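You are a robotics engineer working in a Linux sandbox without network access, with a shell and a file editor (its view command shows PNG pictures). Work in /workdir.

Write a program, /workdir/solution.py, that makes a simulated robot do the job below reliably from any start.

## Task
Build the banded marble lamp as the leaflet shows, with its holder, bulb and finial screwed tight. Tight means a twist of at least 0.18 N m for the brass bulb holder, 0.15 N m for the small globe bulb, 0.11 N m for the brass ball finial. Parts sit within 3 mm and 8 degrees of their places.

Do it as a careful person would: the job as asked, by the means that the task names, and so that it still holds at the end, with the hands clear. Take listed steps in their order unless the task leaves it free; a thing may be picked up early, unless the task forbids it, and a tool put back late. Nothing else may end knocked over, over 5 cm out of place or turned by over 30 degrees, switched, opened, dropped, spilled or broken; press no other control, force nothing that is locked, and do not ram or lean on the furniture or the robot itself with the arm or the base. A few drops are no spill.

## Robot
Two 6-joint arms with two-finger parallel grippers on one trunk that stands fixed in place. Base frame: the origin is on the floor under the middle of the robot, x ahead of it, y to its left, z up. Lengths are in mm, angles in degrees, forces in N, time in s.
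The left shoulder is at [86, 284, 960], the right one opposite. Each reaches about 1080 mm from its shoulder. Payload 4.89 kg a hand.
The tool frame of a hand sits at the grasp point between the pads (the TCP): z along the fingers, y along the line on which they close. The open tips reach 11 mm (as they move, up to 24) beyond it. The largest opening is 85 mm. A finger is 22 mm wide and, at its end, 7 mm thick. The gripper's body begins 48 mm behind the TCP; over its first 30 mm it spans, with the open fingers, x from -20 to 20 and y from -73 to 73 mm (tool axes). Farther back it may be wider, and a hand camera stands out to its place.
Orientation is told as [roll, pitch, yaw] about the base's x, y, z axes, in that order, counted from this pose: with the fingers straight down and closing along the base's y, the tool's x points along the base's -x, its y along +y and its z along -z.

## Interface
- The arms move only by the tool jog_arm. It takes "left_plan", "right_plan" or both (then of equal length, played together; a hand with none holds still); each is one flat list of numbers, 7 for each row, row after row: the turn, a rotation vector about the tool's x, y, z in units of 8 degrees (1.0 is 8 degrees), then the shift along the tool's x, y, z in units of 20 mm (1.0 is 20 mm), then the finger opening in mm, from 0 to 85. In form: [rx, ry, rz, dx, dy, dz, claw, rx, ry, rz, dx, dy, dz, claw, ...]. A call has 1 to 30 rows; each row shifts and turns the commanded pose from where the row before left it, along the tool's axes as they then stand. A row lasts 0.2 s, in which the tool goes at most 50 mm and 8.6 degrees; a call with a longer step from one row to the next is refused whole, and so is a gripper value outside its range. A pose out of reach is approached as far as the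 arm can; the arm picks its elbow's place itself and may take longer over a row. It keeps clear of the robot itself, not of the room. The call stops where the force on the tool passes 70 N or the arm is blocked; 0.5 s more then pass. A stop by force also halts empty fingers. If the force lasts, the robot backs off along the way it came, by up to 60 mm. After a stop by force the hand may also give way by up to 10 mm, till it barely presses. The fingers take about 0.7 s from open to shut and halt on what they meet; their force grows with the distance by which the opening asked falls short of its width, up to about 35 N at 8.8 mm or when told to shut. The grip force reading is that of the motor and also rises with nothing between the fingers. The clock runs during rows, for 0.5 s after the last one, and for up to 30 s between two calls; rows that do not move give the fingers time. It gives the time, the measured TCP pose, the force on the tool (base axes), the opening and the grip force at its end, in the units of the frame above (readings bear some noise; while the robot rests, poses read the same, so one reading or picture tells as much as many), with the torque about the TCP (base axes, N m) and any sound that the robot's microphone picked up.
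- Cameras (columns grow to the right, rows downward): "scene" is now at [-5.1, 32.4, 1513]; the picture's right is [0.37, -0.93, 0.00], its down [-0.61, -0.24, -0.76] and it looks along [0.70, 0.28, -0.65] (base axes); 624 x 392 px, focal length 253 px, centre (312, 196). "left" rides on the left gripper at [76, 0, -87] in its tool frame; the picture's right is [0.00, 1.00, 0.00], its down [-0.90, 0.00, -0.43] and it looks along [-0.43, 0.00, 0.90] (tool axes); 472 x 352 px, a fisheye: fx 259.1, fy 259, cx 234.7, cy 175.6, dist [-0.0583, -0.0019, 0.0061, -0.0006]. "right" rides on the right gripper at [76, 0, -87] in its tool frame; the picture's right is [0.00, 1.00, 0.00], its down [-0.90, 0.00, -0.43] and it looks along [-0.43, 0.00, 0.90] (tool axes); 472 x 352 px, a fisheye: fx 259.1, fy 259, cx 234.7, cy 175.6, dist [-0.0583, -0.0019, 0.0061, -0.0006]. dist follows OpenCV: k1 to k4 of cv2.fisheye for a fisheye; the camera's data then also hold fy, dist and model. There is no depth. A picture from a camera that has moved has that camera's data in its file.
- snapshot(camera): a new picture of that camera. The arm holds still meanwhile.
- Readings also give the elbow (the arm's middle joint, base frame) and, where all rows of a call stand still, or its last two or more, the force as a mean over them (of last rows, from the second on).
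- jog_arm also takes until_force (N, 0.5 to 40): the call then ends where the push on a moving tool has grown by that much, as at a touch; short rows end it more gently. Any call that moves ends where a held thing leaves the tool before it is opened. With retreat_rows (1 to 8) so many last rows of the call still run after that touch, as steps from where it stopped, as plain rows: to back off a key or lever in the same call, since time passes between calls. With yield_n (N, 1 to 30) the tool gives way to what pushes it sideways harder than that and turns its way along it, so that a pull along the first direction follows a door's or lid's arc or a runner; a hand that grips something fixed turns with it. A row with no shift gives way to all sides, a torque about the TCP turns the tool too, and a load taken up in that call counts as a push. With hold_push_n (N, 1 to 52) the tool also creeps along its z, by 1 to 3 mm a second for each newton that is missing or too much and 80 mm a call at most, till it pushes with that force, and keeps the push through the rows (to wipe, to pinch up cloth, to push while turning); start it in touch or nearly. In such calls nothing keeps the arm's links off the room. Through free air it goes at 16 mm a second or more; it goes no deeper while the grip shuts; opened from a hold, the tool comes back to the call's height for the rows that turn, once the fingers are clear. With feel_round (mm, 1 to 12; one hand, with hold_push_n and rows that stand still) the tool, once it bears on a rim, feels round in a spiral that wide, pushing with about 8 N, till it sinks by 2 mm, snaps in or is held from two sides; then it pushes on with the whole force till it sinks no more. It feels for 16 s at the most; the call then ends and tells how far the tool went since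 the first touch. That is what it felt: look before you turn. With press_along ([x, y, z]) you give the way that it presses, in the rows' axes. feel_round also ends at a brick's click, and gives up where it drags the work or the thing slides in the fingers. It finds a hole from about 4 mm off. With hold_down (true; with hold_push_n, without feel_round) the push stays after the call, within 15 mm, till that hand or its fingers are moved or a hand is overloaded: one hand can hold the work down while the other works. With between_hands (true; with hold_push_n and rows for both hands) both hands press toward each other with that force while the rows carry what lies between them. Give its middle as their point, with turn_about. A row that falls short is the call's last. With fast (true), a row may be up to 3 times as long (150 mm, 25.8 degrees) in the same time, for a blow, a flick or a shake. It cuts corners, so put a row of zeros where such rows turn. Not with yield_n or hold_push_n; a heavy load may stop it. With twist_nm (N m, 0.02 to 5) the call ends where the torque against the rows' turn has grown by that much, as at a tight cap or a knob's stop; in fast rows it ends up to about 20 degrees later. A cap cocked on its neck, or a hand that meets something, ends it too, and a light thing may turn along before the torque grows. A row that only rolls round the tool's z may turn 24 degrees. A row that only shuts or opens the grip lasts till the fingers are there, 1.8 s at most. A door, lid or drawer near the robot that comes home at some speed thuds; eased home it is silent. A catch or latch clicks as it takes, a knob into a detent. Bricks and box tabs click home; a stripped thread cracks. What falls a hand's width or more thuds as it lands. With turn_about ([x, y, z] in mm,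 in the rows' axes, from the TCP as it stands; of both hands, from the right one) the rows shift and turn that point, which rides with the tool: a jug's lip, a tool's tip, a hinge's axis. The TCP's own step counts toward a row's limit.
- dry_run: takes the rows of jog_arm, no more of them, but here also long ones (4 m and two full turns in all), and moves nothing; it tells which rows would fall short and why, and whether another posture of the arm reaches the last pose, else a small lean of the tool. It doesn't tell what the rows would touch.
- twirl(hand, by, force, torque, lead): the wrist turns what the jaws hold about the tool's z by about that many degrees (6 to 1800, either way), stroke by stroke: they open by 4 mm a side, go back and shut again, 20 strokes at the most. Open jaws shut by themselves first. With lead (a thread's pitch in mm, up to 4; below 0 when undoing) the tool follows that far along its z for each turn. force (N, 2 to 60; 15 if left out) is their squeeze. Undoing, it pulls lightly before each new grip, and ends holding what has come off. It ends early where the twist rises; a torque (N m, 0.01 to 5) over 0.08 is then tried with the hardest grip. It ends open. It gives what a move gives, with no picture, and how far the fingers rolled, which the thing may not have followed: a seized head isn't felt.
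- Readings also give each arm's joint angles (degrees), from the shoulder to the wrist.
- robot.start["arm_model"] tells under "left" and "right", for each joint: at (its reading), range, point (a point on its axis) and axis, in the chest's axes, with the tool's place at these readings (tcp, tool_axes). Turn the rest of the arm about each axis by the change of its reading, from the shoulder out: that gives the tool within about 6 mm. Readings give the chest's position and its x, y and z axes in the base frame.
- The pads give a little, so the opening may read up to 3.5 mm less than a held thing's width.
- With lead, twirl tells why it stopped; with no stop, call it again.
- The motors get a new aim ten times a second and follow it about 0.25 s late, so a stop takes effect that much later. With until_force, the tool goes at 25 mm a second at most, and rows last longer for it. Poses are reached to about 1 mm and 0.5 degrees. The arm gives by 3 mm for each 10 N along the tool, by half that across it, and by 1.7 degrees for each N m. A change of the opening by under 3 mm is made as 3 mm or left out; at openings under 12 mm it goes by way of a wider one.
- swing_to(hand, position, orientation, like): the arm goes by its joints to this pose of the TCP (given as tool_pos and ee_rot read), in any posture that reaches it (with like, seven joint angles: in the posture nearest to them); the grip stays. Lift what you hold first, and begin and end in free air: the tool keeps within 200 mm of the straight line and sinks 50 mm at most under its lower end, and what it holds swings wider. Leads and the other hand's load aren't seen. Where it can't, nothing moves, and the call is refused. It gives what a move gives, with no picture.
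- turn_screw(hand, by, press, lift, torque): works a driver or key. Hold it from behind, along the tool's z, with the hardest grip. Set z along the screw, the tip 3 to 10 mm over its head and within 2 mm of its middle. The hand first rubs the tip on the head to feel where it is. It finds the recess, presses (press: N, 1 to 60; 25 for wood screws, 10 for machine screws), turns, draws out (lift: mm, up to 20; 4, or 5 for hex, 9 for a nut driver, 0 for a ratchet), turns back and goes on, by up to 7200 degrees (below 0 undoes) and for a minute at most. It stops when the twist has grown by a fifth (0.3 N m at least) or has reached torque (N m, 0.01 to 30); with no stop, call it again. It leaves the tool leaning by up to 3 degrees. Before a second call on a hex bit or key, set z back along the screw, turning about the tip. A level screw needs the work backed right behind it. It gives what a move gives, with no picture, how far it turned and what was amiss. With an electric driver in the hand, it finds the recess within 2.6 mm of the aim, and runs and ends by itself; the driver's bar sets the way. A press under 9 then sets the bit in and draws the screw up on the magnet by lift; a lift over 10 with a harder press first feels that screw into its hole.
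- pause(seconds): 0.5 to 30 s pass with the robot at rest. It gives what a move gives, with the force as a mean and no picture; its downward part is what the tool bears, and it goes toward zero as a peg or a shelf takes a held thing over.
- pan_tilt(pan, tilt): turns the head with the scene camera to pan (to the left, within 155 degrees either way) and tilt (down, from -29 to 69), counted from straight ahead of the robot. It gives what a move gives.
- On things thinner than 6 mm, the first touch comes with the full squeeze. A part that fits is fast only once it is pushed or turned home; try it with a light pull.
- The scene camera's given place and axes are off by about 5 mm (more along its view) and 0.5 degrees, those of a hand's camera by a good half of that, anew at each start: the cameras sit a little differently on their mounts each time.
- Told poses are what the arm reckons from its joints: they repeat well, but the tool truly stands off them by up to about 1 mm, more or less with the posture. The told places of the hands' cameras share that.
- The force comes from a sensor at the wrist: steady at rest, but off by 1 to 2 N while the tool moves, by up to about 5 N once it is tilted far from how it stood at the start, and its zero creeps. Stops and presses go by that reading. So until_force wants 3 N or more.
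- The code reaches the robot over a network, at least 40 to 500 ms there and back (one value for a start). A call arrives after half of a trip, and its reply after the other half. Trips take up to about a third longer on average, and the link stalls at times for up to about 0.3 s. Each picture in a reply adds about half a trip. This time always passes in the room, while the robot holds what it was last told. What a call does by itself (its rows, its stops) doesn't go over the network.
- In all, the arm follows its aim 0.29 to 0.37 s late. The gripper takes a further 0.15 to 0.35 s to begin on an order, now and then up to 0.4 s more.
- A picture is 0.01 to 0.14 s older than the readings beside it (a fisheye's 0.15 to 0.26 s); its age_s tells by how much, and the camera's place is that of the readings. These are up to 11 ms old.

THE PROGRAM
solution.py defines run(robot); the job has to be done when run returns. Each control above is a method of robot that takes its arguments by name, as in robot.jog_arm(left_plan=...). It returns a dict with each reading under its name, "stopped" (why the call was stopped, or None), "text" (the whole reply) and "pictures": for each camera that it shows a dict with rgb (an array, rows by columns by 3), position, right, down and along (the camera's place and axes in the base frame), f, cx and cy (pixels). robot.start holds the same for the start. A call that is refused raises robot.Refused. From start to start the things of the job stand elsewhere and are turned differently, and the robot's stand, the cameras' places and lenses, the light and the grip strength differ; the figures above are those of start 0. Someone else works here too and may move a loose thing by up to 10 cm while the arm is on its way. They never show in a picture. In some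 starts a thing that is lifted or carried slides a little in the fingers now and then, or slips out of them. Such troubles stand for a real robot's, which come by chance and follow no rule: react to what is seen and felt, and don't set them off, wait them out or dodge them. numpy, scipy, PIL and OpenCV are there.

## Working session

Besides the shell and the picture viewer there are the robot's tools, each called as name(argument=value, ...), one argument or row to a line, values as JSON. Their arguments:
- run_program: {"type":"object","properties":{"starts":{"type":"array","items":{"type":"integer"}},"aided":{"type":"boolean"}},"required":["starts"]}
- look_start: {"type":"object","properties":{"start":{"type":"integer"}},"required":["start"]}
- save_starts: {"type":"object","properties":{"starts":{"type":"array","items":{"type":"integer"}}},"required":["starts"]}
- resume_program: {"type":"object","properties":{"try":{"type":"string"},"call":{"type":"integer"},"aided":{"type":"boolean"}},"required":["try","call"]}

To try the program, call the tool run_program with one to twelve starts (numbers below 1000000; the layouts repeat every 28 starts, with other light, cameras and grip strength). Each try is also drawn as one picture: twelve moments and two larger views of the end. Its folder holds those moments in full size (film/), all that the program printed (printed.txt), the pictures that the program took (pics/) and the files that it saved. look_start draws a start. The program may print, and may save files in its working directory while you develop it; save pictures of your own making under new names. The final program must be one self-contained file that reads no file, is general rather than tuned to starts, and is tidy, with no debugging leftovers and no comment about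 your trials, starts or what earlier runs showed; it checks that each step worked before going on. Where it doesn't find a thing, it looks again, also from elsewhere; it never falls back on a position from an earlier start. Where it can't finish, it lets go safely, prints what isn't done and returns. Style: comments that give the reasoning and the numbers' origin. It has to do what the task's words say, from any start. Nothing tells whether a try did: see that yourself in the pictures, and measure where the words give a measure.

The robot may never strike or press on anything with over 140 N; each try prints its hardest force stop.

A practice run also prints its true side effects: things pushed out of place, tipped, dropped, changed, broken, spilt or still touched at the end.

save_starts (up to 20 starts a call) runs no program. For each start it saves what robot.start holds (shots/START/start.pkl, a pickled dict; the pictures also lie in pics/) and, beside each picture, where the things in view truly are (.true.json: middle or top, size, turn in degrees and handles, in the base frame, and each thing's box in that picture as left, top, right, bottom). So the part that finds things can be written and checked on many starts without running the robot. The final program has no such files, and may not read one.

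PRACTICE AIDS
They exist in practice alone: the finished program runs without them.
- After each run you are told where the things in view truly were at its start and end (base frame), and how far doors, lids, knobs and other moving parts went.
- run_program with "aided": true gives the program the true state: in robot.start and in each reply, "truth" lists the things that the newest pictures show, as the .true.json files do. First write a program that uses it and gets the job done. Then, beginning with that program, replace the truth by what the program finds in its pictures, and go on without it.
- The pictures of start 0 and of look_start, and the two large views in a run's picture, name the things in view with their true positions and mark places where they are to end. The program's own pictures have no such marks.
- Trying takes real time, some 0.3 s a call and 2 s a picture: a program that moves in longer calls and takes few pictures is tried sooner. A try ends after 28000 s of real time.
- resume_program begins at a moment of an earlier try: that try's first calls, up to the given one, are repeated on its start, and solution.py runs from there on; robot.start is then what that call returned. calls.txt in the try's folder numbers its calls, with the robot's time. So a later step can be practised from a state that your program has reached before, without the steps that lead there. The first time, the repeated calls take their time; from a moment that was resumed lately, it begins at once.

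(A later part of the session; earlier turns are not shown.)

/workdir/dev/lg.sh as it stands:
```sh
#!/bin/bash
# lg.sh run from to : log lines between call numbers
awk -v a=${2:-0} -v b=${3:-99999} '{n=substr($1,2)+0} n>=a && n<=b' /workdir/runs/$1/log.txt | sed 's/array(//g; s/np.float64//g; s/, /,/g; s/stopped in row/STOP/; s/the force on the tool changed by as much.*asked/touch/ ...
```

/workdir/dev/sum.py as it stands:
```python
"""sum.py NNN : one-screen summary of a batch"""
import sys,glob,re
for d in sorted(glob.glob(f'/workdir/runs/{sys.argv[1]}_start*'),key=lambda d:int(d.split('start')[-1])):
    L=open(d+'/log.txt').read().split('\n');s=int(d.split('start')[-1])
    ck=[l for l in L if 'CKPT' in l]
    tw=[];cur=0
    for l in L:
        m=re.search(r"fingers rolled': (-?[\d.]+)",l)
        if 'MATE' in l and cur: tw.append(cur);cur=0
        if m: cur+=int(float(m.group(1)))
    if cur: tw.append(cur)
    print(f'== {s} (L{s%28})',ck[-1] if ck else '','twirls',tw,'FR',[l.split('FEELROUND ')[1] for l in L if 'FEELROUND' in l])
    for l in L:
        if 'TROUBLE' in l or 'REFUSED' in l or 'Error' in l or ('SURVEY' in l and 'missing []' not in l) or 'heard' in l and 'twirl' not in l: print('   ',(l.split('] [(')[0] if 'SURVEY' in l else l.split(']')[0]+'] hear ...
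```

run_program(
  starts=[52,53,54,55,56,57,58,59,60,61,62,63],
)

```text
start 52: the program ran to its end; ended at 1439 s after 395 calls; force stops 0; side effects: none; picture: runs/026_start52/film.png
truly, at the start (base frame, mm): marble lamp foot middle [933.0, 248.0, 821.0], turned 13.0 degrees; short marble block middle [750.0, 212.0, 756.0], turned -103.0 degrees; brass band middle [789.0, 616.0, 761.0], turned -91.0 degrees; thin marble block middle [863.0, 369.0, 746.0], turned -21.0 degrees; brass band middle [788.0, 541.0, 761.0], turned -91.0 degrees; thin marble block middle [884.0, 580.0, 746.0], turned -147.0 degrees; brass band middle [787.0, 466.0, 761.0], turned -91.0 degrees; tall marble block middle [916.0, 450.0, 762.0], turned -142.0 degrees; harp saddle middle [910.0, 706.0, 752.0], turned -16.0 degrees; brass lamp harp middle [744.0, -50.0, 817.0], turned -93.0 degrees; small lampshade middle [884.0, -57.0, 794.0], turned -178.0 degrees; brass bulb holder middle [773.0, 286.0, 755.0], turned -147.0 degrees; small globe bulb middle [853.0, 193.0, 758.0], turned 100.0 degrees; brass ball finial middle [1013.0, 107.0, 752.0], turned 153.0 degrees; oak parts stand middle [745.0, -5.0, 755.0], turned -93.0 degrees; oak peg board middle [787.0, 491.0, 751.0], turned -91.0 degrees
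truly, at the end (base frame, mm): marble lamp foot middle [823.0, 201.0, 821.0], turned -1.0 degrees; short marble block middle [824.0, 201.0, 782.0], turned -91.0 degrees; brass band middle [823.0, 201.0, 837.0], turned 88.0 degrees; thin marble block middle [824.0, 201.0, 810.0], turned -1.0 degrees; brass band middle [824.0, 200.0, 801.0], turned 88.0 degrees; thin marble block middle [823.0, 201.0, 828.0], turned 178.0 degrees; brass band middle [823.0, 200.0, 819.0], turned -92.0 degrees; tall marble block middle [824.0, 201.0, 862.0], turned 179.0 degrees; harp saddle middle [823.0, 201.0, 896.0], turned -93.0 degrees; brass lamp harp middle [823.0, 201.0, 955.0], turned 87.0 degrees; small lampshade middle [823.0, 201.0, 960.0], turned -153.0 degrees; brass bulb holder middle [823.0, 201.0, 910.0], turned -56.0 degrees; small globe bulb middle [823.0, 201.0, 944.0], turned -94.0 degrees; brass ball finial middle [823.0, 201.0, 1029.0], turned 34.0 degrees
the lamp is built, and holder, bulb and finial are tight
lamp 14 1439s cpu 82

start 53: the program ran to its end; ended at 1418 s after 379 calls; force stops 0; side effects: none; picture: runs/026_start53/film.png
truly, at the start (base frame, mm): marble lamp foot middle [809.0, 141.0, 821.0], turned 93.0 degrees; short marble block middle [815.0, 265.0, 756.0], turned 168.0 degrees; brass band middle [668.0, 592.0, 761.0], turned -90.0 degrees; thin marble block middle [842.0, 753.0, 746.0], turned 174.0 degrees; brass band middle [667.0, 517.0, 761.0], turned -90.0 degrees; thin marble block middle [841.0, 472.0, 746.0], turned -54.0 degrees; brass band middle [667.0, 442.0, 761.0], turned -90.0 degrees; tall marble block middle [762.0, 667.0, 762.0], turned -98.0 degrees; harp saddle middle [673.0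, 284.0, 758.0], turned -16.0 degrees; brass lamp harp middle [655.0, -124.0, 817.0], turned -90.0 degrees; small lampshade middle [951.0, -103.0, 794.0], turned 136.0 degrees; brass bulb holder middle [851.0, 369.0, 755.0], turned -122.0 degrees; small globe bulb middle [675.0, 25.0, 764.0], turned 35.0 degrees; brass ball finial middle [791.0, -298.0, 752.0], turned -15.0 degrees; oak parts stand middle [654.0, -79.0, 755.0], turned -90.0 degrees; oak peg board middle [667.0, 467.0, 751.0], turned -90.0 degrees
truly, at the end (base frame, mm): marble lamp foot middle [808.0, 141.0, 821.0], turned 93.0 degrees; short marble block middle [808.0, 141.0, 782.0], turned -178.0 degrees; brass band middle [808.0, 141.0, 819.0], turned 2.0 degrees; thin marble block middle [809.0, 140.0, 810.0], turned 92.0 degrees; brass band middle [809.0, 140.0, 801.0], turned 2.0 degrees; thin marble block middle [809.0, 141.0, 828.0], turned -88.0 degrees; brass band middle [808.0, 141.0, 837.0], turned 1.0 degrees; tall marble block middle [809.0, 141.0, 861.0], turned -179.0 degrees; harp saddle middle [809.0, 141.0, 895.0], turned -179.0 degrees; brass lamp harp middle [809.0, 141.0, 954.0], turned 1.0 degrees; small lampshade middle [808.0, 141.0, 959.0], turned 121.0 degrees; brass bulb holder middle [808.0, 141.0, 909.0], turned -81.0 degrees; small globe bulb middle [808.0, 141.0, 944.0], turned -31.0 degrees; brass ball finial middle [809.0, 141.0, 1028.0], turned 14.0 degrees; oak peg board middle [667.0, 467.0, 751.0], turned -90.0 degrees
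the harp has slipped out; looking again
the lamp is built, and holder, bulb and finial are tight
lamp 14 1418s cpu 82

start 54: the program ran to its end; ended at 1372 s after 392 calls; force stops 0; side effects: none; picture: runs/026_start54/film.png
truly, at the start (base frame, mm): marble lamp foot middle [750.0, 174.0, 821.0], turned 153.0 degrees; short marble block middle [917.0, 367.0, 756.0], turned 80.0 degrees; brass band middle [652.0, 570.0, 761.0], turned -87.0 degrees; thin marble block middle [826.0, 464.0, 746.0], turned -127.0 degrees; brass band middle [655.0, 495.0, 761.0], turned -87.0 degrees; thin marble block middle [728.0, 701.0, 746.0], turned 122.0 degrees; brass band middle [659.0, 420.0, 761.0], turned -87.0 degrees; tall marble block middle [910.0, 514.0, 762.0], turned -156.0 degrees; harp saddle middle [918.0, 156.0, 752.0], turned -161.0 degrees; brass lamp harp middle [675.0, -207.0, 817.0], turned -92.0 degrees; small lampshade middle [824.0, -163.0, 794.0], turned 89.0 degrees; brass bulb holder middle [760.0, -8.0, 755.0], turned -161.0 degrees; small globe bulb middle [874.0, -32.0, 759.0], turned 22.0 degrees; brass ball finial middle [759.0, 311.0, 752.0], turned 25.0 degrees; oak parts stand middle [675.0, -162.0, 755.0], turned -92.0 degrees; oak peg board middle [658.0, 445.0, 751.0], turned -87.0 degrees
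truly, at the end (base frame, mm): marble lamp foot middle [717.0, 36.0, 821.0], turned 180.0 degrees; short marble block middle [718.0, 37.0, 782.0], turned -91.0 degrees; brass band middle [718.0, 37.0, 819.0], turned 0.0 degrees; thin marble block middle [718.0, 37.0, 810.0], turned 179.0 degrees; brass band middle [718.0, 37.0, 801.0], turned -1.0 degrees; thin marble block middle [718.0, 37.0, 828.0], turned -91.0 degrees; brass band middle [718.0, 37.0, 837.0], turned 89.0 degrees; tall marble block middle [718.0, 37.0, 861.0], turned 179.0 degrees; harp saddle middle [718.0, 37.0, 895.0], turned 179.0 degrees; brass lamp harp middle [718.0, 37.0, 954.0], turned 0.0 degrees; small lampshade middle [717.0, 36.0, 959.0], turned -123.0 degrees; brass bulb holder middle [717.0, 36.0, 909.0], turned -178.0 degrees; small globe bulb middle [717.0, 36.0, 944.0], turned -46.0 degrees; brass ball finial middle [718.0, 37.0, 1028.0], turned 60.0 degrees; oak peg board middle [658.0, 445.0, 751.0], turned -87.0 degrees
the harp is not seen where it was; looking again
the lamp is built, and holder, bulb and finial are tight
lamp 14 1372s cpu 81

start 55: the program ran to its end; ended at 1618 s after 518 calls; force stops 0; side effects: none; picture: runs/026_start55/film.png
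truly, at the start (base frame, mm): marble lamp foot middle [846.0, 239.0, 821.0], turned 135.0 degrees; short marble block middle [676.0, 201.0, 756.0], turned 33.0 degrees; brass band middle [675.0, 556.0, 761.0], turned -85.0 degrees; thin marble block middle [809.0, 528.0, 746.0], turned 168.0 degrees; brass band middle [682.0, 482.0, 761.0], turned -85.0 degrees; thin marble block middle [918.0, 519.0, 746.0], turned -85.0 degrees; brass band middle [688.0, 407.0, 761.0], turned -85.0 degrees; tall marble block middle [884.0, 418.0, 762.0], turned -92.0 degrees; harp saddle middle [690.0, 282.0, 762.0], turned -6.0 degrees; brass lamp harp middle [665.0, -225.0, 817.0], turned -109.0 degrees; small lampshade middle [920.0, 44.0, 794.0], turned 4.0 degrees; brass bulb holder middle [865.0, -124.0, 755.0], turned -47.0 degrees; small globe bulb middle [742.0, 96.0, 759.0], turned 124.0 degrees; brass ball finial middle [772.0, -10.0, 752.0], turned -11.0 degrees; oak parts stand middle [678.0, -182.0, 755.0], turned -109.0 degrees; oak peg board middle [686.0, 432.0, 751.0], turned -85.0 degrees
truly, at the end (base frame, mm): marble lamp foot middle [731.0, 24.0, 821.0], turned -180.0 degrees; short marble block middle [731.0, 24.0, 782.0], turned -179.0 degrees; brass band middle [731.0, 24.0, 819.0], turned 90.0 degrees; thin marble block middle [731.0, 24.0, 810.0], turned 0.0 degrees; brass band middle [731.0, 24.0, 801.0], turned 90.0 degrees; thin marble block middle [731.0, 24.0, 828.0], turned 89.0 degrees; brass band middle [731.0, 24.0, 837.0], turned 90.0 degrees; tall marble block middle [731.0, 24.0, 862.0], turned -1.0 degrees; harp saddle middle [731.0, 24.0, 896.0], turned -90.0 degrees; brass lamp harp middle [732.0, 24.0, 955.0], turned 91.0 degrees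; small lampshade middle [732.0, 24.0, 959.0], turned 29.0 degrees; brass bulb holder middle [731.0, 24.0, 910.0], turned 20.0 degrees; small globe bulb middle [731.0, 24.0, 944.0], turned -116.0 degrees; brass ball finial middle [732.0, 24.0, 1028.0], turned 43.0 degrees; oak peg board middle [686.0, 432.0, 751.0], turned -85.0 degrees
the tall block has slipped out; looking again
no grip on the harp is free; looking again
no grip on the harp is free; looking again
no grip on the harp is free; looking again
the lamp is built, and holder, bulb and finial are tight
lamp 14 1618s cpu 107

start 56: the program ran to its end; ended at 1306 s after 391 calls; force stops 0; side effects: none; picture: runs/026_start56/film.png
truly, at the start (base frame, mm): marble lamp foot middle [953.0, 3.0, 821.0], turned -90.0 degrees; short marble block middle [904.0, 267.0, 756.0], turned -154.0 degrees; brass band middle [657.0, 520.0, 761.0], turned -91.0 degrees; thin marble block middle [823.0, 638.0, 746.0], turned -10.0 degrees; brass band middle [656.0, 445.0, 761.0], turned -91.0 degrees; thin marble block middle [742.0, 193.0, 746.0], turned 26.0 degrees; brass band middle [655.0, 370.0, 761.0], turned -91.0 degrees; tall marble block middle [912.0, 435.0, 762.0], turned 153.0 degrees; harp saddle middle [770.0, 358.0, 752.0], turned 90.0 degrees; brass lamp harp middle [680.0, -182.0, 817.0], turned -85.0 degrees; small lampshade middle [853.0, -196.0, 794.0], turned 110.0 degrees; brass bulb holder middle [671.0, 26.0, 755.0], turned 39.0 degrees; small globe bulb middle [799.0, -14.0, 759.0], turned -83.0 degrees; brass ball finial middle [839.0, 190.0, 752.0], turned 123.0 degrees; oak peg board middle [655.0, 395.0, 751.0], turned -91.0 degrees; oak parts stand middle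 [675.0, -137.0, 755.0], turned -85.0 degrees
truly, at the end (base frame, mm): marble lamp foot middle [696.0, 60.0, 821.0], turned 0.0 degrees; short marble block middle [696.0, 61.0, 782.0], turned 179.0 degrees; brass band middle [696.0, 61.0, 819.0], turned 0.0 degrees; thin marble block middle [696.0, 60.0, 828.0], turned -91.0 degrees; brass band middle [696.0, 60.0, 801.0], turned -1.0 degrees; thin marble block middle [695.0, 60.0, 810.0], turned 180.0 degrees; brass band middle [696.0, 60.0, 837.0], turned -2.0 degrees; tall marble block middle [696.0, 60.0, 862.0], turned 89.0 degrees; harp saddle middle [695.0, 61.0, 896.0], turned -1.0 degrees; brass lamp harp middle [695.0, 60.0, 955.0], turned -1.0 degrees; small lampshade middle [695.0, 60.0, 960.0], turned -123.0 degrees; brass bulb holder middle [696.0, 60.0, 910.0], turned 178.0 degrees; small globe bulb middle [696.0, 60.0, 944.0], turned -139.0 degrees; brass ball finial middle [695.0, 59.0, 1029.0], turned 95.0 degrees; oak peg board middle [655.0, 395.0, 751.0], turned -91.0 degrees
the foot is not seen where it was; looking again
the lamp is built, and holder, bulb and finial are tight
lamp 14 1306s cpu 86

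start 57: the program ran to its end; ended at 1783 s after 557 calls; force stops 3, the hardest at 86 N; side effects: none; picture: runs/026_start57/film.png
truly, at the start (base frame, mm): marble lamp foot middle [844.0, 147.0, 821.0], turned -90.0 degrees; short marble block middle [952.0, 349.0, 756.0], turned -82.0 degrees; brass band middle [649.0, 577.0, 761.0], turned -90.0 degrees; thin marble block middle [887.0, 276.0, 746.0], turned -96.0 degrees; brass band middle [649.0, 502.0, 761.0], turned -90.0 degrees; thin marble block middle [781.0, 299.0, 746.0], turned -179.0 degrees; brass band middle [649.0, 427.0, 761.0], turned -90.0 degrees; tall marble block middle [911.0, 578.0, 762.0], turned 12.0 degrees; harp saddle middle [864.0, 252.0, 759.0], turned 141.0 degrees; brass lamp harp middle [764.0, -254.0, 817.0], turned -77.0 degrees; small lampshade middle [1017.0, 22.0, 794.0], turned 68.0 degrees; brass bulb holder middle [720.0, 180.0, 755.0], turned -73.0 degrees; small globe bulb middle [692.0, -26.0, 759.0], turned 154.0 degrees; brass ball finial middle [657.0, 164.0, 752.0], turned -141.0 degrees; oak peg board middle [649.0, 452.0, 751.0], turned -90.0 degrees; oak parts stand middle [753.0, -210.0, 755.0], turned -77.0 degrees
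truly, at the end (base frame, mm): marble lamp foot middle [731.0, 24.0, 821.0], turned -91.0 degrees; short marble block middle [732.0, 24.0, 782.0], turned -91.0 degrees; brass band middle [732.0, 24.0, 801.0], turned -1.0 degrees; thin marble block middle [731.0, 24.0, 828.0], turned 89.0 degrees; brass band middle [732.0, 24.0, 819.0], turned -90.0 degrees; thin marble block middle [732.0, 24.0, 810.0], turned 0.0 degrees; brass band middle [731.0, 24.0, 837.0], turned -90.0 degrees; tall marble block middle [731.0, 24.0, 862.0], turned -180.0 degrees; harp saddle middle [731.0, 24.0, 896.0], turned 0.0 degrees; brass lamp harp middle [731.0, 24.0, 955.0], turned 0.0 degrees; small lampshade middle [731.0, 24.0, 960.0], turned 120.0 degrees; brass bulb holder middle [731.0, 24.0, 910.0], turned 179.0 degrees; small globe bulb middle [731.0, 24.0, 944.0], turned 12.0 degrees; brass ball finial middle [731.0, 24.0, 1029.0], turned -140.0 degrees; oak peg board middle [649.0, 452.0, 751.0], turned -90.0 degrees
the harp is not seen where it was; looking again
the right arm was stopped: stopped in row 8 (right hand): the force on the tool passed its limit at 82 N (the readings are from after the stop); the commanded pose is now the measured one; looking again
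the right arm was stopped: stopped in row 10 (right hand): the force on the tool passed its limit at 76 N (the readings are from after the stop); the commanded pose is now the measured one; looking again
the right arm was stopped: stopped in row 16 (right hand): the force on the tool passed its limit at 86 N (the readings are from after the stop); the commanded pose is now the measured one; looking again
the lamp is built, and holder, bulb and finial are tight
lamp 14 1783s cpu 115

start 58: the program ran to its end; ended at 1411 s after 383 calls; force stops 0; side effects: none; picture: runs/026_start58/film.png
truly, at the start (base frame, mm): marble lamp foot middle [876.0, 189.0, 821.0], turned 89.0 degrees; short marble block middle [810.0, 312.0, 756.0], turned 10.0 degrees; brass band middle [701.0, 543.0, 761.0], turned -88.0 degrees; thin marble block middle [858.0, 619.0, 746.0], turned 13.0 degrees; brass band middle [704.0, 468.0, 761.0], turned -88.0 degrees; thin marble block middle [726.0, 638.0, 746.0], turned -74.0 degrees; brass band middle [707.0, 393.0, 761.0], turned -88.0 degrees; tall marble block middle [801.0, 529.0, 762.0], turned -63.0 degrees; harp saddle middle [916.0, 505.0, 752.0], turned -93.0 degrees; brass lamp harp middle [810.0, -239.0, 817.0], turned -90.0 degrees; small lampshade middle [978.0, -125.0, 794.0], turned -98.0 degrees; brass bulb holder middle [767.0, -63.0, 755.0], turned 175.0 degrees; small globe bulb middle [718.0, 101.0, 759.0], turned 63.0 degrees; brass ball finial middle [948.0, 85.0, 752.0], turned -103.0 degrees; oak peg board middle [706.0, 418.0, 751.0], turned -88.0 degrees; oak parts stand middle [809.0, -194.0, 755.0], turned -90.0 degrees
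truly, at the end (base frame, mm): marble lamp foot middle [742.0, 0.0, 821.0], turned 90.0 degrees; short marble block middle [742.0, 0.0, 782.0], turned 180.0 degrees; brass band middle [741.0, -1.0, 801.0], turned 0.0 degrees; thin marble block middle [742.0, 0.0, 828.0], turned -1.0 degrees; brass band middle [742.0, 0.0, 837.0], turned 89.0 degrees; thin marble block middle [741.0, 0.0, 810.0], turned -90.0 degrees; brass band middle [742.0, 0.0, 819.0], turned 89.0 degrees; tall marble block middle [742.0, 0.0, 862.0], turned 89.0 degrees; harp saddle middle [742.0, 0.0, 896.0], turned 0.0 degrees; brass lamp harp middle [742.0, 0.0, 955.0], turned -180.0 degrees; small lampshade middle [742.0, 0.0, 960.0], turned -59.0 degrees; brass bulb holder middle [742.0, 0.0, 910.0], turned 148.0 degrees; small globe bulb middle [742.0, 0.0, 944.0], turned 103.0 degrees; brass ball finial middle [742.0, 0.0, 1029.0], turned -158.0 degrees; oak peg board middle [706.0, 418.0, 751.0], turned -88.0 degrees
the finial is not seen where it was; looking again
the lamp is built, and holder, bulb and finial are tight
lamp 14 1410s cpu 76

start 59: the program ran to its end; ended at 1538 s after 456 calls; force stops 0; side effects: none; picture: runs/026_start59/film.png
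truly, at the start (base frame, mm): marble lamp foot middle [859.0, 161.0, 821.0], turned -88.0 degrees; short marble block middle [952.0, 434.0, 756.0], turned -80.0 degrees; brass band middle [713.0, 594.0, 761.0], turned -86.0 degrees; thin marble block middle [820.0, 423.0, 746.0], turned -95.0 degrees; brass band middle [719.0, 519.0, 761.0], turned -86.0 degrees; thin marble block middle [831.0, 567.0, 746.0], turned 108.0 degrees; brass band middle [724.0, 444.0, 761.0], turned -86.0 degrees; tall marble block middle [911.0, 312.0, 762.0], turned 131.0 degrees; harp saddle middle [829.0, 428.0, 764.0], turned -33.0 degrees; brass lamp harp middle [740.0, -286.0, 817.0], turned -92.0 degrees; small lampshade middle [884.0, -19.0, 794.0], turned -58.0 degrees; brass bulb holder middle [718.0, 132.0, 755.0], turned 110.0 degrees; small globe bulb middle [703.0, -127.0, 759.0], turned -84.0 degrees; brass ball finial middle [875.0, -159.0, 752.0], turned 70.0 degrees; oak peg board middle [722.0, 469.0, 751.0], turned -86.0 degrees; oak parts stand middle [740.0, -241.0, 755.0], turned -92.0 degrees
truly, at the end (base frame, mm): marble lamp foot middle [766.0, -35.0, 821.0], turned -90.0 degrees; short marble block middle [766.0, -35.0, 782.0], turned 91.0 degrees; brass band middle [765.0, -36.0, 801.0], turned 0.0 degrees; thin marble block middle [765.0, -35.0, 828.0], turned -91.0 degrees; brass band middle [766.0, -35.0, 819.0], turned 90.0 degrees; thin marble block middle [766.0, -35.0, 810.0], turned -90.0 degrees; brass band middle [766.0, -35.0, 837.0], turned 0.0 degrees; tall marble block middle [765.0, -35.0, 862.0], turned 90.0 degrees; harp saddle middle [765.0, -35.0, 896.0], turned 0.0 degrees; brass lamp harp middle [765.0, -35.0, 955.0], turned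 1.0 degrees; small lampshade middle [765.0, -34.0, 960.0], turned 59.0 degrees; brass bulb holder middle [766.0, -35.0, 910.0], turned 145.0 degrees; small globe bulb middle [766.0, -35.0, 944.0], turned -108.0 degrees; brass ball finial middle [765.0, -35.0, 1029.0], turned 78.0 degrees; oak peg board middle [722.0, 469.0, 751.0], turned -86.0 degrees
the shade has been moved; looking again
the short block has slipped out; looking again
the lamp is built, and holder, bulb and finial are tight
lamp 14 1538s cpu 123

start 60: the program ran to its end; ended at 1433 s after 394 calls; force stops 0; side effects: none; picture: runs/026_start60/film.png
truly, at the start (base frame, mm): marble lamp foot middle [891.0, 230.0, 821.0], turned 2.0 degrees; short marble block middle [790.0, 538.0, 756.0], turned 176.0 degrees; brass band middle [653.0, 668.0, 761.0], turned -83.0 degrees; thin marble block middle [868.0, 335.0, 746.0], turned -173.0 degrees; brass band middle [662.0, 594.0, 761.0], turned -83.0 degrees; thin marble block middle [856.0, 693.0, 746.0], turned -121.0 degrees; brass band middle [671.0, 519.0, 761.0], turned -83.0 degrees; tall marble block middle [767.0, 449.0, 762.0], turned -15.0 degrees; harp saddle middle [839.0, 699.0, 764.0], turned 88.0 degrees; brass lamp harp middle [719.0, -166.0, 817.0], turned -68.0 degrees; small lampshade middle [979.0, -6.0, 794.0], turned -11.0 degrees; brass bulb holder middle [696.0, 322.0, 755.0], turned -123.0 degrees; small globe bulb middle [744.0, 146.0, 759.0], turned 92.0 degrees; brass ball finial middle [719.0, 243.0, 752.0], turned 159.0 degrees; oak parts stand middle [701.0, -125.0, 755.0], turned -68.0 degrees; oak peg board middle [668.0, 544.0, 751.0], turned -83.0 degrees
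truly, at the end (base frame, mm): marble lamp foot middle [742.0, 98.0, 821.0], turned 1.0 degrees; short marble block middle [742.0, 99.0, 782.0], turned -180.0 degrees; brass band middle [742.0, 99.0, 837.0], turned 90.0 degrees; thin marble block middle [742.0, 99.0, 810.0], turned -179.0 degrees; brass band middle [742.0, 98.0, 801.0], turned 91.0 degrees; thin marble block middle [742.0, 98.0, 828.0], turned -179.0 degrees; brass band middle [742.0, 98.0, 819.0], turned 1.0 degrees; tall marble block middle [742.0, 98.0, 862.0], turned -89.0 degrees; harp saddle middle [742.0, 99.0, 896.0], turned 1.0 degrees; brass lamp harp middle [742.0, 99.0, 955.0], turned 1.0 degrees; small lampshade middle [741.0, 98.0, 960.0], turned 0.0 degrees; brass bulb holder middle [742.0, 98.0, 910.0], turned 53.0 degrees; small globe bulb middle [742.0, 98.0, 944.0], turned -177.0 degrees; brass ball finial middle [742.0, 99.0, 1029.0], turned -31.0 degrees; oak peg board middle [668.0, 544.0, 751.0], turned -83.0 degrees
the finial is not seen where it was; looking again
the lamp is built, and holder, bulb and finial are tight
lamp 14 1433s cpu 77

start 61: the program ran to its end; ended at 1312 s after 341 calls; force stops 0; side effects: none; picture: runs/026_start61/film.png
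truly, at the start (base frame, mm): marble lamp foot middle [858.0, 110.0, 821.0], turned -58.0 degrees; short marble block middle [785.0, 271.0, 756.0], turned -14.0 degrees; brass band middle [664.0, 476.0, 761.0], turned -87.0 degrees; thin marble block middle [764.0, 505.0, 746.0], turned -157.0 degrees; brass band middle [668.0, 401.0, 761.0], turned -87.0 degrees; thin marble block middle [811.0, 419.0, 746.0], turned -79.0 degrees; brass band middle [671.0, 326.0, 761.0], turned -87.0 degrees; tall marble block middle [843.0, 654.0, 762.0], turned -155.0 degrees; harp saddle middle [687.0, 195.0, 762.0], turned 146.0 degrees; brass lamp harp middle [656.0, -262.0, 817.0], turned -89.0 degrees; small lampshade middle [933.0, -115.0, 794.0], turned -37.0 degrees; brass bulb holder middle [748.0, -24.0, 755.0], turned -80.0 degrees; small globe bulb middle [747.0, 80.0, 759.0], turned 12.0 degrees; brass ball finial middle [782.0, -265.0, 752.0], turned 175.0 degrees; oak parts stand middle [654.0, -217.0, 755.0], turned -89.0 degrees; oak peg board middle [670.0, 351.0, 751.0], turned -87.0 degrees
truly, at the end (base frame, mm): marble lamp foot middle [730.0, 12.0, 821.0], turned -90.0 degrees; short marble block middle [730.0, 13.0, 782.0], turned -1.0 degrees; brass band middle [729.0, 12.0, 801.0], turned 89.0 degrees; thin marble block middle [730.0, 13.0, 828.0], turned 180.0 degrees; brass band middle [730.0, 13.0, 837.0], turned 90.0 degrees; thin marble block middle [730.0, 13.0, 810.0], turned -91.0 degrees; brass band middle [729.0, 13.0, 819.0], turned 89.0 degrees; tall marble block middle [730.0, 12.0, 862.0], turned 179.0 degrees; harp saddle middle [730.0, 12.0, 896.0], turned -179.0 degrees; brass lamp harp middle [730.0, 12.0, 955.0], turned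 1.0 degrees; small lampshade middle [730.0, 12.0, 960.0], turned -62.0 degrees; small globe bulb middle [730.0, 12.0, 944.0], turned -86.0 degrees; brass ball finial middle [730.0, 12.0, 1029.0], turned -24.0 degrees; oak peg board middle [670.0, 351.0, 751.0], turned -87.0 degrees
the lamp is built, and holder, bulb and finial are tight
lamp 14 1312s cpu 68

start 62: the program ran to its end; ended at 1413 s after 381 calls; force stops 0; side effects: none; picture: runs/026_start62/film.png
truly, at the start (base frame, mm): marble lamp foot middle [793.0, 155.0, 821.0], turned -165.0 degrees; short marble block middle [861.0, 281.0, 756.0], turned 53.0 degrees; brass band middle [664.0, 541.0, 761.0], turned -88.0 degrees; thin marble block middle [884.0, 548.0, 746.0], turned -82.0 degrees; brass band middle [666.0, 466.0, 761.0], turned -88.0 degrees; thin marble block middle [751.0, 403.0, 746.0], turned 95.0 degrees; brass band middle [668.0, 391.0, 761.0], turned -88.0 degrees; tall marble block middle [849.0, 685.0, 762.0], turned -67.0 degrees; harp saddle middle [874.0, 534.0, 764.0], turned -14.0 degrees; brass lamp harp middle [649.0, -140.0, 817.0], turned -93.0 degrees; small lampshade middle [876.0, -46.0, 794.0], turned 149.0 degrees; brass bulb holder middle [650.0, 188.0, 755.0], turned 177.0 degrees; small globe bulb middle [892.0, 121.0, 759.0], turned -103.0 degrees; brass ball finial middle [761.0, -189.0, 752.0], turned 160.0 degrees; oak peg board middle [667.0, 416.0, 751.0], turned -88.0 degrees; oak parts stand middle [650.0, -95.0, 755.0], turned -93.0 degrees
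truly, at the end (base frame, mm): marble lamp foot middle [682.0, 82.0, 821.0], turned 180.0 degrees; short marble block middle [683.0, 82.0, 782.0], turned 0.0 degrees; brass band middle [683.0, 82.0, 819.0], turned -1.0 degrees; thin marble block middle [682.0, 83.0, 828.0], turned 89.0 degrees; brass band middle [682.0, 83.0, 801.0], turned 90.0 degrees; thin marble block middle [682.0, 83.0, 810.0], turned 179.0 degrees; brass band middle [683.0, 82.0, 837.0], turned -1.0 degrees; tall marble block middle [682.0, 82.0, 862.0], turned 89.0 degrees; harp saddle middle [683.0, 83.0, 896.0], turned -1.0 degrees; brass lamp harp middle [683.0, 82.0, 955.0], turned -1.0 degrees; small lampshade middle [683.0, 81.0, 960.0], turned -124.0 degrees; brass bulb holder middle [682.0, 82.0, 910.0], turned 140.0 degrees; small globe bulb middle [682.0, 82.0, 944.0], turned 65.0 degrees; brass ball finial middle [683.0, 80.0, 1029.0], turned -90.0 degrees; oak peg board middle [667.0, 416.0, 751.0], turned -88.0 degrees
the lamp is built, and holder, bulb and finial are tight
lamp 14 1412s cpu 73

start 63: the program ran to its end; ended at 1487 s after 448 calls; force stops 0; side effects: none; picture: runs/026_start63/film.png
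truly, at the start (base frame, mm): marble lamp foot middle [993.0, 126.0, 821.0], turned 38.0 degrees; short marble block middle [963.0, 282.0, 756.0], turned 11.0 degrees; brass band middle [733.0, 516.0, 761.0], turned -79.0 degrees; thin marble block middle [951.0, 553.0, 746.0], turned -98.0 degrees; brass band middle [747.0, 442.0, 761.0], turned -79.0 degrees; thin marble block middle [789.0, 629.0, 746.0], turned 60.0 degrees; brass band middle [761.0, 368.0, 761.0], turned -79.0 degrees; tall marble block middle [930.0, 427.0, 762.0], turned 122.0 degrees; harp saddle middle [708.0, 148.0, 752.0], turned -51.0 degrees; brass lamp harp middle [775.0, -272.0, 817.0], turned -84.0 degrees; small lampshade middle [930.0, -139.0, 794.0], turned 164.0 degrees; brass bulb holder middle [790.0, 27.0, 755.0], turned 28.0 degrees; small globe bulb middle [819.0, 178.0, 759.0], turned 75.0 degrees; brass ball finial middle [699.0, 68.0, 752.0], turned -48.0 degrees; oak peg board middle [756.0, 393.0, 751.0], turned -79.0 degrees; oak parts stand middle [769.0, -227.0, 755.0], turned -84.0 degrees
truly, at the end (base frame, mm): marble lamp foot middle [740.0, 2.0, 821.0], turned 0.0 degrees; short marble block middle [739.0, 2.0, 782.0], turned 0.0 degrees; brass band middle [739.0, 1.0, 819.0], turned 90.0 degrees; thin marble block middle [740.0, 2.0, 828.0], turned -90.0 degrees; brass band middle [740.0, 1.0, 837.0], turned 179.0 degrees; thin marble block middle [740.0, 1.0, 810.0], turned 0.0 degrees; brass band middle [740.0, 1.0, 801.0], turned 90.0 degrees; tall marble block middle [740.0, 2.0, 862.0], turned 180.0 degrees; harp saddle middle [740.0, 2.0, 896.0], turned 0.0 degrees; brass lamp harp middle [740.0, 2.0, 955.0], turned -180.0 degrees; small lampshade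 middle [739.0, 2.0, 960.0], turned -123.0 degrees; brass bulb holder middle [740.0, 2.0, 910.0], turned -64.0 degrees; small globe bulb middle [740.0, 2.0, 944.0], turned 78.0 degrees; brass ball finial middle [740.0, 2.0, 1029.0], turned -41.0 degrees; oak peg board middle [756.0, 393.0, 751.0], turned -79.0 degrees
the holder is not seen where it was; looking again
the thin block has slipped out; looking again
the lamp is built, and holder, bulb and finial are tight
lamp 14 1487s cpu 83
```

```bash
cd /workdir/dev; python3 sum.py 026
```

```text
== 52 (L24) [394 1432s] CKPT 14  cpu 82 twirls [1422, 1069, 2180] FR ['band 148.6', 'thin block 148.9']
== 53 (L25) [378 1411s] CKPT 14  cpu 82 twirls [1445, 1096, 2160] FR ['thin block 152.5', 'band 147.7', 'band 150.4', 'holder 161.1']
    [283 995s] TROUBLE the harp has slipped out
== 54 (L26) [391 1365s] CKPT 14  cpu 81 twirls [1421, 1096, 2168] FR ['bulb 26.2', 'band 147.9', 'tall block 148.7', 'harp 165.9']
    [295 962s] TROUBLE the harp is not seen where it was
== 55 (L27) [517 1611s] CKPT 14  cpu 107 twirls [1421, 1067, 2182] FR ['band 150.9', 'band 148.0', 'thin block 148.2', 'tall block 151.3']
    [231 572s] TROUBLE the tall block has slipped out
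    [359 1078s] TROUBLE no grip on the harp is free
    [392 1157s] TROUBLE no grip on the harp is free
    [424 1235s] TROUBLE no grip on the harp is free
== 56 (L0) [390 1299s] CKPT 14  cpu 86 twirls [1429, 1067, 2180] FR ['short block 148.5', 'band 147.9', 'tall block 148.1']
    [106 302s] TROUBLE the foot is not seen where it was
== 57 (L1) [556 1776s] CKPT 14  cpu 115 twirls [1543, 1067, 2165] FR ['band 149.3', 'band 147.3', 'tall block 148.1', 'harp 163.6']
    [320 1012s] TROUBLE the harp is not seen where it was
    [356 1104s] TROUBLE the right arm was stopped: stopped in row 8 (right hand): the force on the tool passed its limit at 82 N (the 
    [425 1278s] TROUBLE the right arm was stopped: stopped in row 10 (right hand): the force on the tool passed its limit at 76 N (the
    [461 1371s] TROUBLE the right arm was stopped: stopped in row 16 (right hand): the force on the tool passed its limit at 86 N (the
== 58 (L2) [382 1403s] CKPT 14  cpu 76 twirls [1445, 1068, 2165] FR []
    [80 246s] TROUBLE the finial is not seen where it was
== 59 (L3) [455 1532s] CKPT 14  cpu 122 twirls [1411, 1069, 2159] FR ['band 149.6', 'thin block 148.2', 'band 149.1', 'tall block 148.2']
    [70 210s] TROUBLE the shade has been moved
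    [153 448s] TROUBLE the short block has slipped out
== 60 (L4) [393 1427s] CKPT 14  cpu 77 twirls [1424, 1069, 2169] FR ['thin block 147.7', 'tall block 160.4']
    [72 242s] TROUBLE the finial is not seen where it was
== 61 (L5) [340 1305s] CKPT 14  cpu 68 twirls [1421, 1067, 2159] FR ['holder 161.1']
== 62 (L6) [380 1405s] CKPT 14  cpu 73 twirls [1431, 1068, 2178] FR ['short block 148.3', 'band 149.3', 'tall block 148.2', 'holder 160.6']
== 63 (L7) [447 1481s] CKPT 14  cpu 83 twirls [1421, 1068, 2161] FR ['band 148.9', 'band 148.7', 'band 147.1', 'tall block 162.8', 'tall block 149.9']
    [33 105s] TROUBLE the holder is not seen where it was
    [230 591s] heard : 'thud'}
    [230 591s] TROUBLE the thin block has slipped out
```

View /workdir/runs/026_start57/film.png

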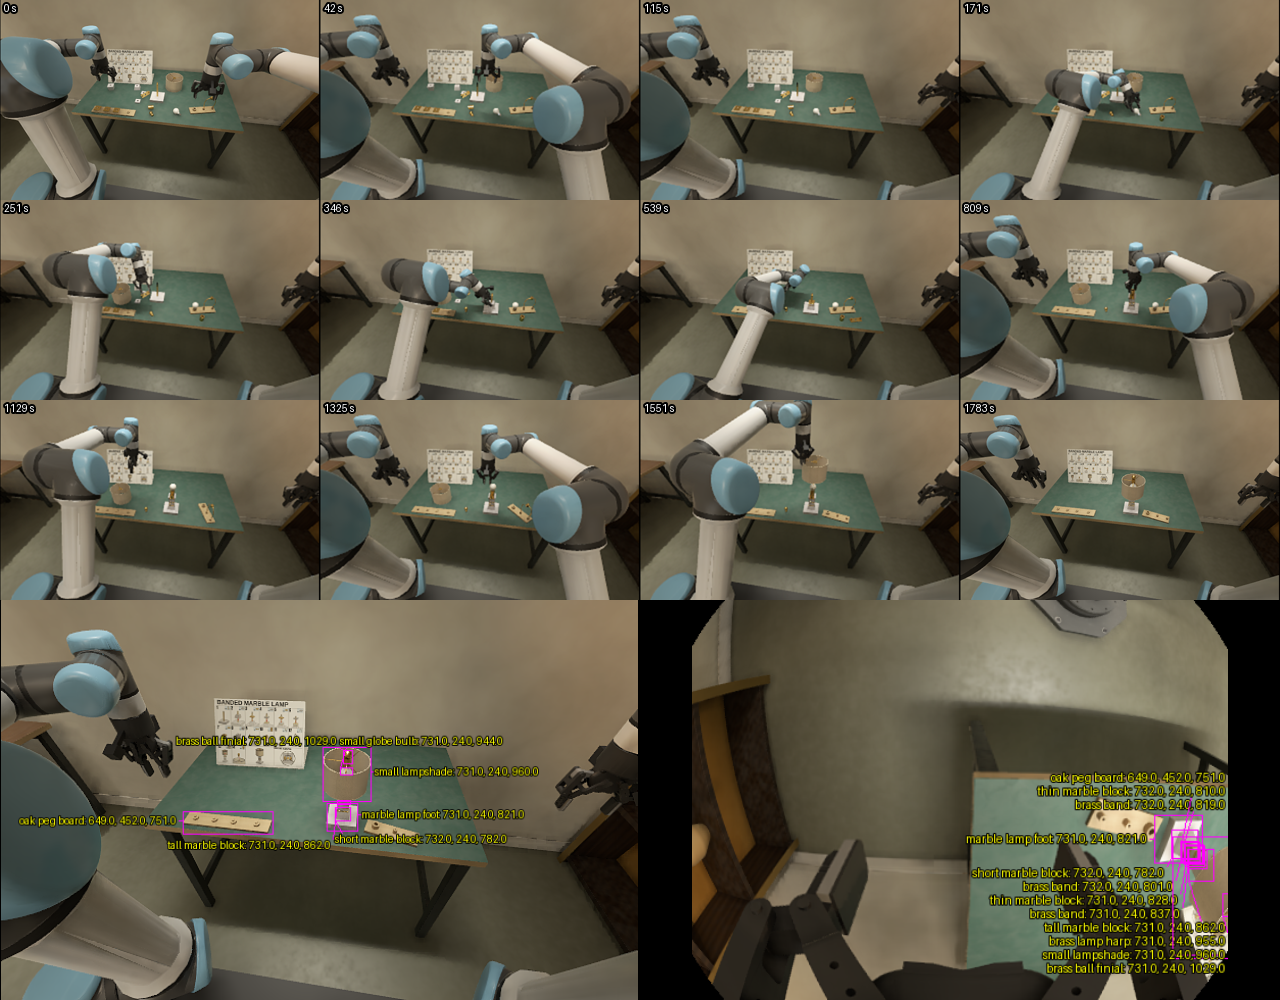

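```bash
cd /workdir/dev; ./lg.sh 026_start57 314 326 200 | grep -v "^\S* \S*     look"; echo ...; ./lg.sh 026_start57 350 362 250| grep -v "^\S* \S*     look"; grep "SURVEY\|HUNT\|PICK harp" ../runs/026_start57/log.txt | sed "s/np.float64//g; s/{'left.*//" | cut -c1-420
```

```text
[314 997s]     jog_a r 5  [763.3,-254.8,888.9] [-0.1,0.0,-90.1] F [-0.3,0.3,0.0] T [-0.06,-0.09,-0.02] w 63.9  
[315 999s]     jog_a r 3  [763.3,-254.8,888.9] [-0.1,0.0,-90.1] F [-0.6,0.2,0.0] T [-0.06,-0.12,-0.01] w 84.9  
[317 1005s]     jog_a r 27  [765.2,-252.6,889.3] [0.1,-0.1,89.8] F [-0.7,0.2,0.6] T [-0.04,-0.12,-0.01] w 84.9  
[318 1005s]   confirm harp 1 moved [-0.  0. -0.] [0. 0. 0.] sup 0.64  
[318 1005s] PUSH harp right [ 763.8 -253.9  817.8] [96.  0.  0.]
[319 1012s]     jog_a r 19  [684.9,-254.3,837.6] [0.0,-0.1,0.0] F [1.7,1.4,8.9] T [-0.19,-0.06,-0.01] w 20.1  
[320 1012s] TROUBLE the harp is not seen where it was
[320 1012s]   confirm harp 1 moved [0. 0. 0.] [0. 0. 0.] sup 0  
[320 1012s] CKPT 11  cpu 65
[321 1015s]     jog_a r 3  [684.9,-254.3,837.8] [0.0,0.0,0.0] F [-0.3,1.0,0.5] T [-0.18,-0.09,0.0] w 34.5  
[322 1020s]     jog_a r 21  [499.8,-500.0,1096.0] [0.0,0.0,0.0] F [0.4,1.2,0.1] T [-0.19,0.03,-0.02] w 34.5  
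[323 1023s]     jog_a l 13  [700.2,659.6,1039.5] [-0.1,0.2,0.1] F [0.5,0.1,-0.7] T [-0.03,0.07,0.0] w 65.7  
[324 1025s]     jog_a l 3  [700.2,659.6,1039.5] [-0.1,0.2,0.1] F [0.5,0.3,-0.6] T [-0.06,0.07,0.0] w 85.2  
[326 1029s]     jog_a l 13  [800.3,620.0,1040.9] [0.2,-10.1,-69.9] F [0.1,0.1,0.9] T [-0.01,0.01,-0.01] w 85.2  
...
[350 1080s]     jog_a r 15  [789.9,-279.7,1040.1] [0.0,0.1,79.6] F [0.8,0.3,0.1] T [-0.05,0.1,-0.01] w 85.2  
[351 1080s] SURVEY missing [] [('foot',(0.73)),('short block',(0.83)),('band',(0.7)),('thin block',(0.8)),('band',(0.69)),('thin block',(0.67)),('band',(0.67)),('tall block',(0.75)),('saddle',(0.67)),('holder',(0.8)),('bulb',(0.6)),('leaflet',(0.79))
[351 1080s] CKPT 11  cpu 73
[352 1093s]     jog_a r 26  [685.3,-256.4,888.3] [-0.1,0.1,-89.9] F [0.0,0.4,0.4] T [-0.08,-0.05,0.01] w 85.2  
[354 1099s]     jog_a r 27  [685.2,-253.9,887.6] [-0.1,0.2,90.0] F [0.2,0.6,0.2] T [-0.11,-0.03,-0.01] w 85.2  
[355 1099s]   confirm harp 1 moved [-0.1 -0.1 -0.1] [-0.1  0.   0. ] sup 0.64  
[355 1099s] PUSH harp right [ 684.6 -256.3  817.1] [ 11.5 -65.    0. ]
[356 1104s]     jog_a r 15  [685.5,-217.6,892.2] [10.7,-4.1,69.2] F [0.0,-1.5,5.7] T [-0.23,-0.06,-0.04] w 18.3 STOP 8 (right hand): the force on the tool passed its limit at 82 {'stops so far': '1,the hardest at 82 N'}
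[356 1104s] TROUBLE the right arm was stopped: STOP 8 (right hand): the force on the tool passed its limit at 82 N (the readings are from after the stop); the commanded pose is now the measured one
[356 1104s] CKPT 11  cpu 74
[357 1106s]     jog_a r 3  [684.2,-217.3,892.3] [10.9,-4.2,69.2] F [1.8,-1.0,0.2] T [0.07,0.17,0.0] w 32.7  {'stops so far': '1,the hardest at 82 N'}
[358 1111s]     jog_a r 19  [500.5,-500.5,1099.5] [0.0,0.0,0.1] F [0.2,0.6,1.0] T [-0.12,-0.01,-0.04] w 32.7  {'stops so far': '1,the hardest at 82 N'}
[359 1114s]     jog_a l 13  [699.8,660.3,1040.0] [-0.1,0.1,0.2] F [0.5,0.5,0.2] T [-0.1,0.07,0.01] w 85.2  {'stops so far': '1,the hardest at 82 N'}
[361 1118s]     jog_a l 13  [799.6,619.8,1040.7] [0.1,-9.8,-69.9] F [0.1,0.3,0.9] T [-0.05,0.02,-0.02] w 85.2  {'stops so far': '1,the hardest at 82 N'}
[28 61s] SURVEY missing [] [('leaflet', (0.78)), ('peg board', (0.81)), ('stand', (0.59)), ('foot', (0.73)), ('shade', (0.59)), ('harp', (0.55)), ('short block', (0.83)), ('holder', (0.8)), ('thin block', (0.8)), ('tall block', (0.75)), ('band', (0.7)), ('band', (0.69)), ('thin block', (0.67)), ('band', (0.67)), ('saddle', (0.7)), ('finial', (0.6)), ('bulb', (0.6))] 
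[351 1080s] SURVEY missing [] [('foot', (0.73)), ('short block', (0.83)), ('band', (0.7)), ('thin block', (0.8)), ('band', (0.69)), ('thin block', (0.67)), ('band', (0.67)), ('tall block', (0.75)), ('saddle', (0.67)), ('holder', (0.8)), ('bulb', (0.6)), ('leaflet', (0.79)), ('peg board', (0.88)), ('shade', (0.71)), ('finial', (0.67)), ('stand', (0.69)), ('harp', (0.59))] 
[386 1169s] SURVEY missing [] [('foot', (0.73)), ('short block', (0.83)), ('band', (0.7)), ('thin block', (0.8)), ('band', (0.69)), ('thin block', (0.67)), ('band', (0.67)), ('tall block', (0.75)), ('saddle', (0.67)), ('holder', (0.8)), ('bulb', (0.6)), ('leaflet', (0.79)), ('peg board', (0.87)), ('shade', (0.72)), ('finial', (0.67)), ('stand', (0.69)), ('harp', (0.44))] 
[420 1254s] SURVEY missing [] [('foot', (0.73)), ('short block', (0.83)), ('band', (0.7)), ('thin block', (0.8)), ('band', (0.69)), ('thin block', (0.67)), ('band', (0.67)), ('tall block', (0.75)), ('saddle', (0.67)), ('holder', (0.8)), ('bulb', (0.6)), ('leaflet', (0.8)), ('peg board', (0.88)), ('shade', (0.72)), ('finial', (0.65)), ('stand', (0.7)), ('harp', (0.59))] 
[456 1346s] SURVEY missing [] [('foot', (0.73)), ('short block', (0.83)), ('band', (0.7)), ('thin block', (0.8)), ('band', (0.69)), ('thin block', (0.67)), ('band', (0.67)), ('tall block', (0.75)), ('saddle', (0.67)), ('holder', (0.8)), ('bulb', (0.6)), ('leaflet', (0.78)), ('peg board', (0.87)), ('shade', (0.71)), ('finial', (0.66)), ('stand', (0.68)), ('harp', (0.61))] 
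[492 1440s] SURVEY missing [] [('foot', (0.73)), ('short block', (0.83)), ('band', (0.7)), ('thin block', (0.8)), ('band', (0.69)), ('thin block', (0.67)), ('band', (0.67)), ('tall block', (0.75)), ('saddle', (0.67)), ('holder', (0.8)), ('bulb', (0.6)), ('leaflet', (0.8)), ('peg board', (0.87)), ('shade', (0.72)), ('finial', (0.68)), ('stand', (0.67)), ('harp', (0.61))] 
[496 1461s] PICK harp left lean 0 w 21 [ 669.2 -201.4  817.7]
```

```bash
cd /workdir/dev; python3 lk.py 026_start57 320 026_start54 295 -k 2
```

```text
(no output)
```

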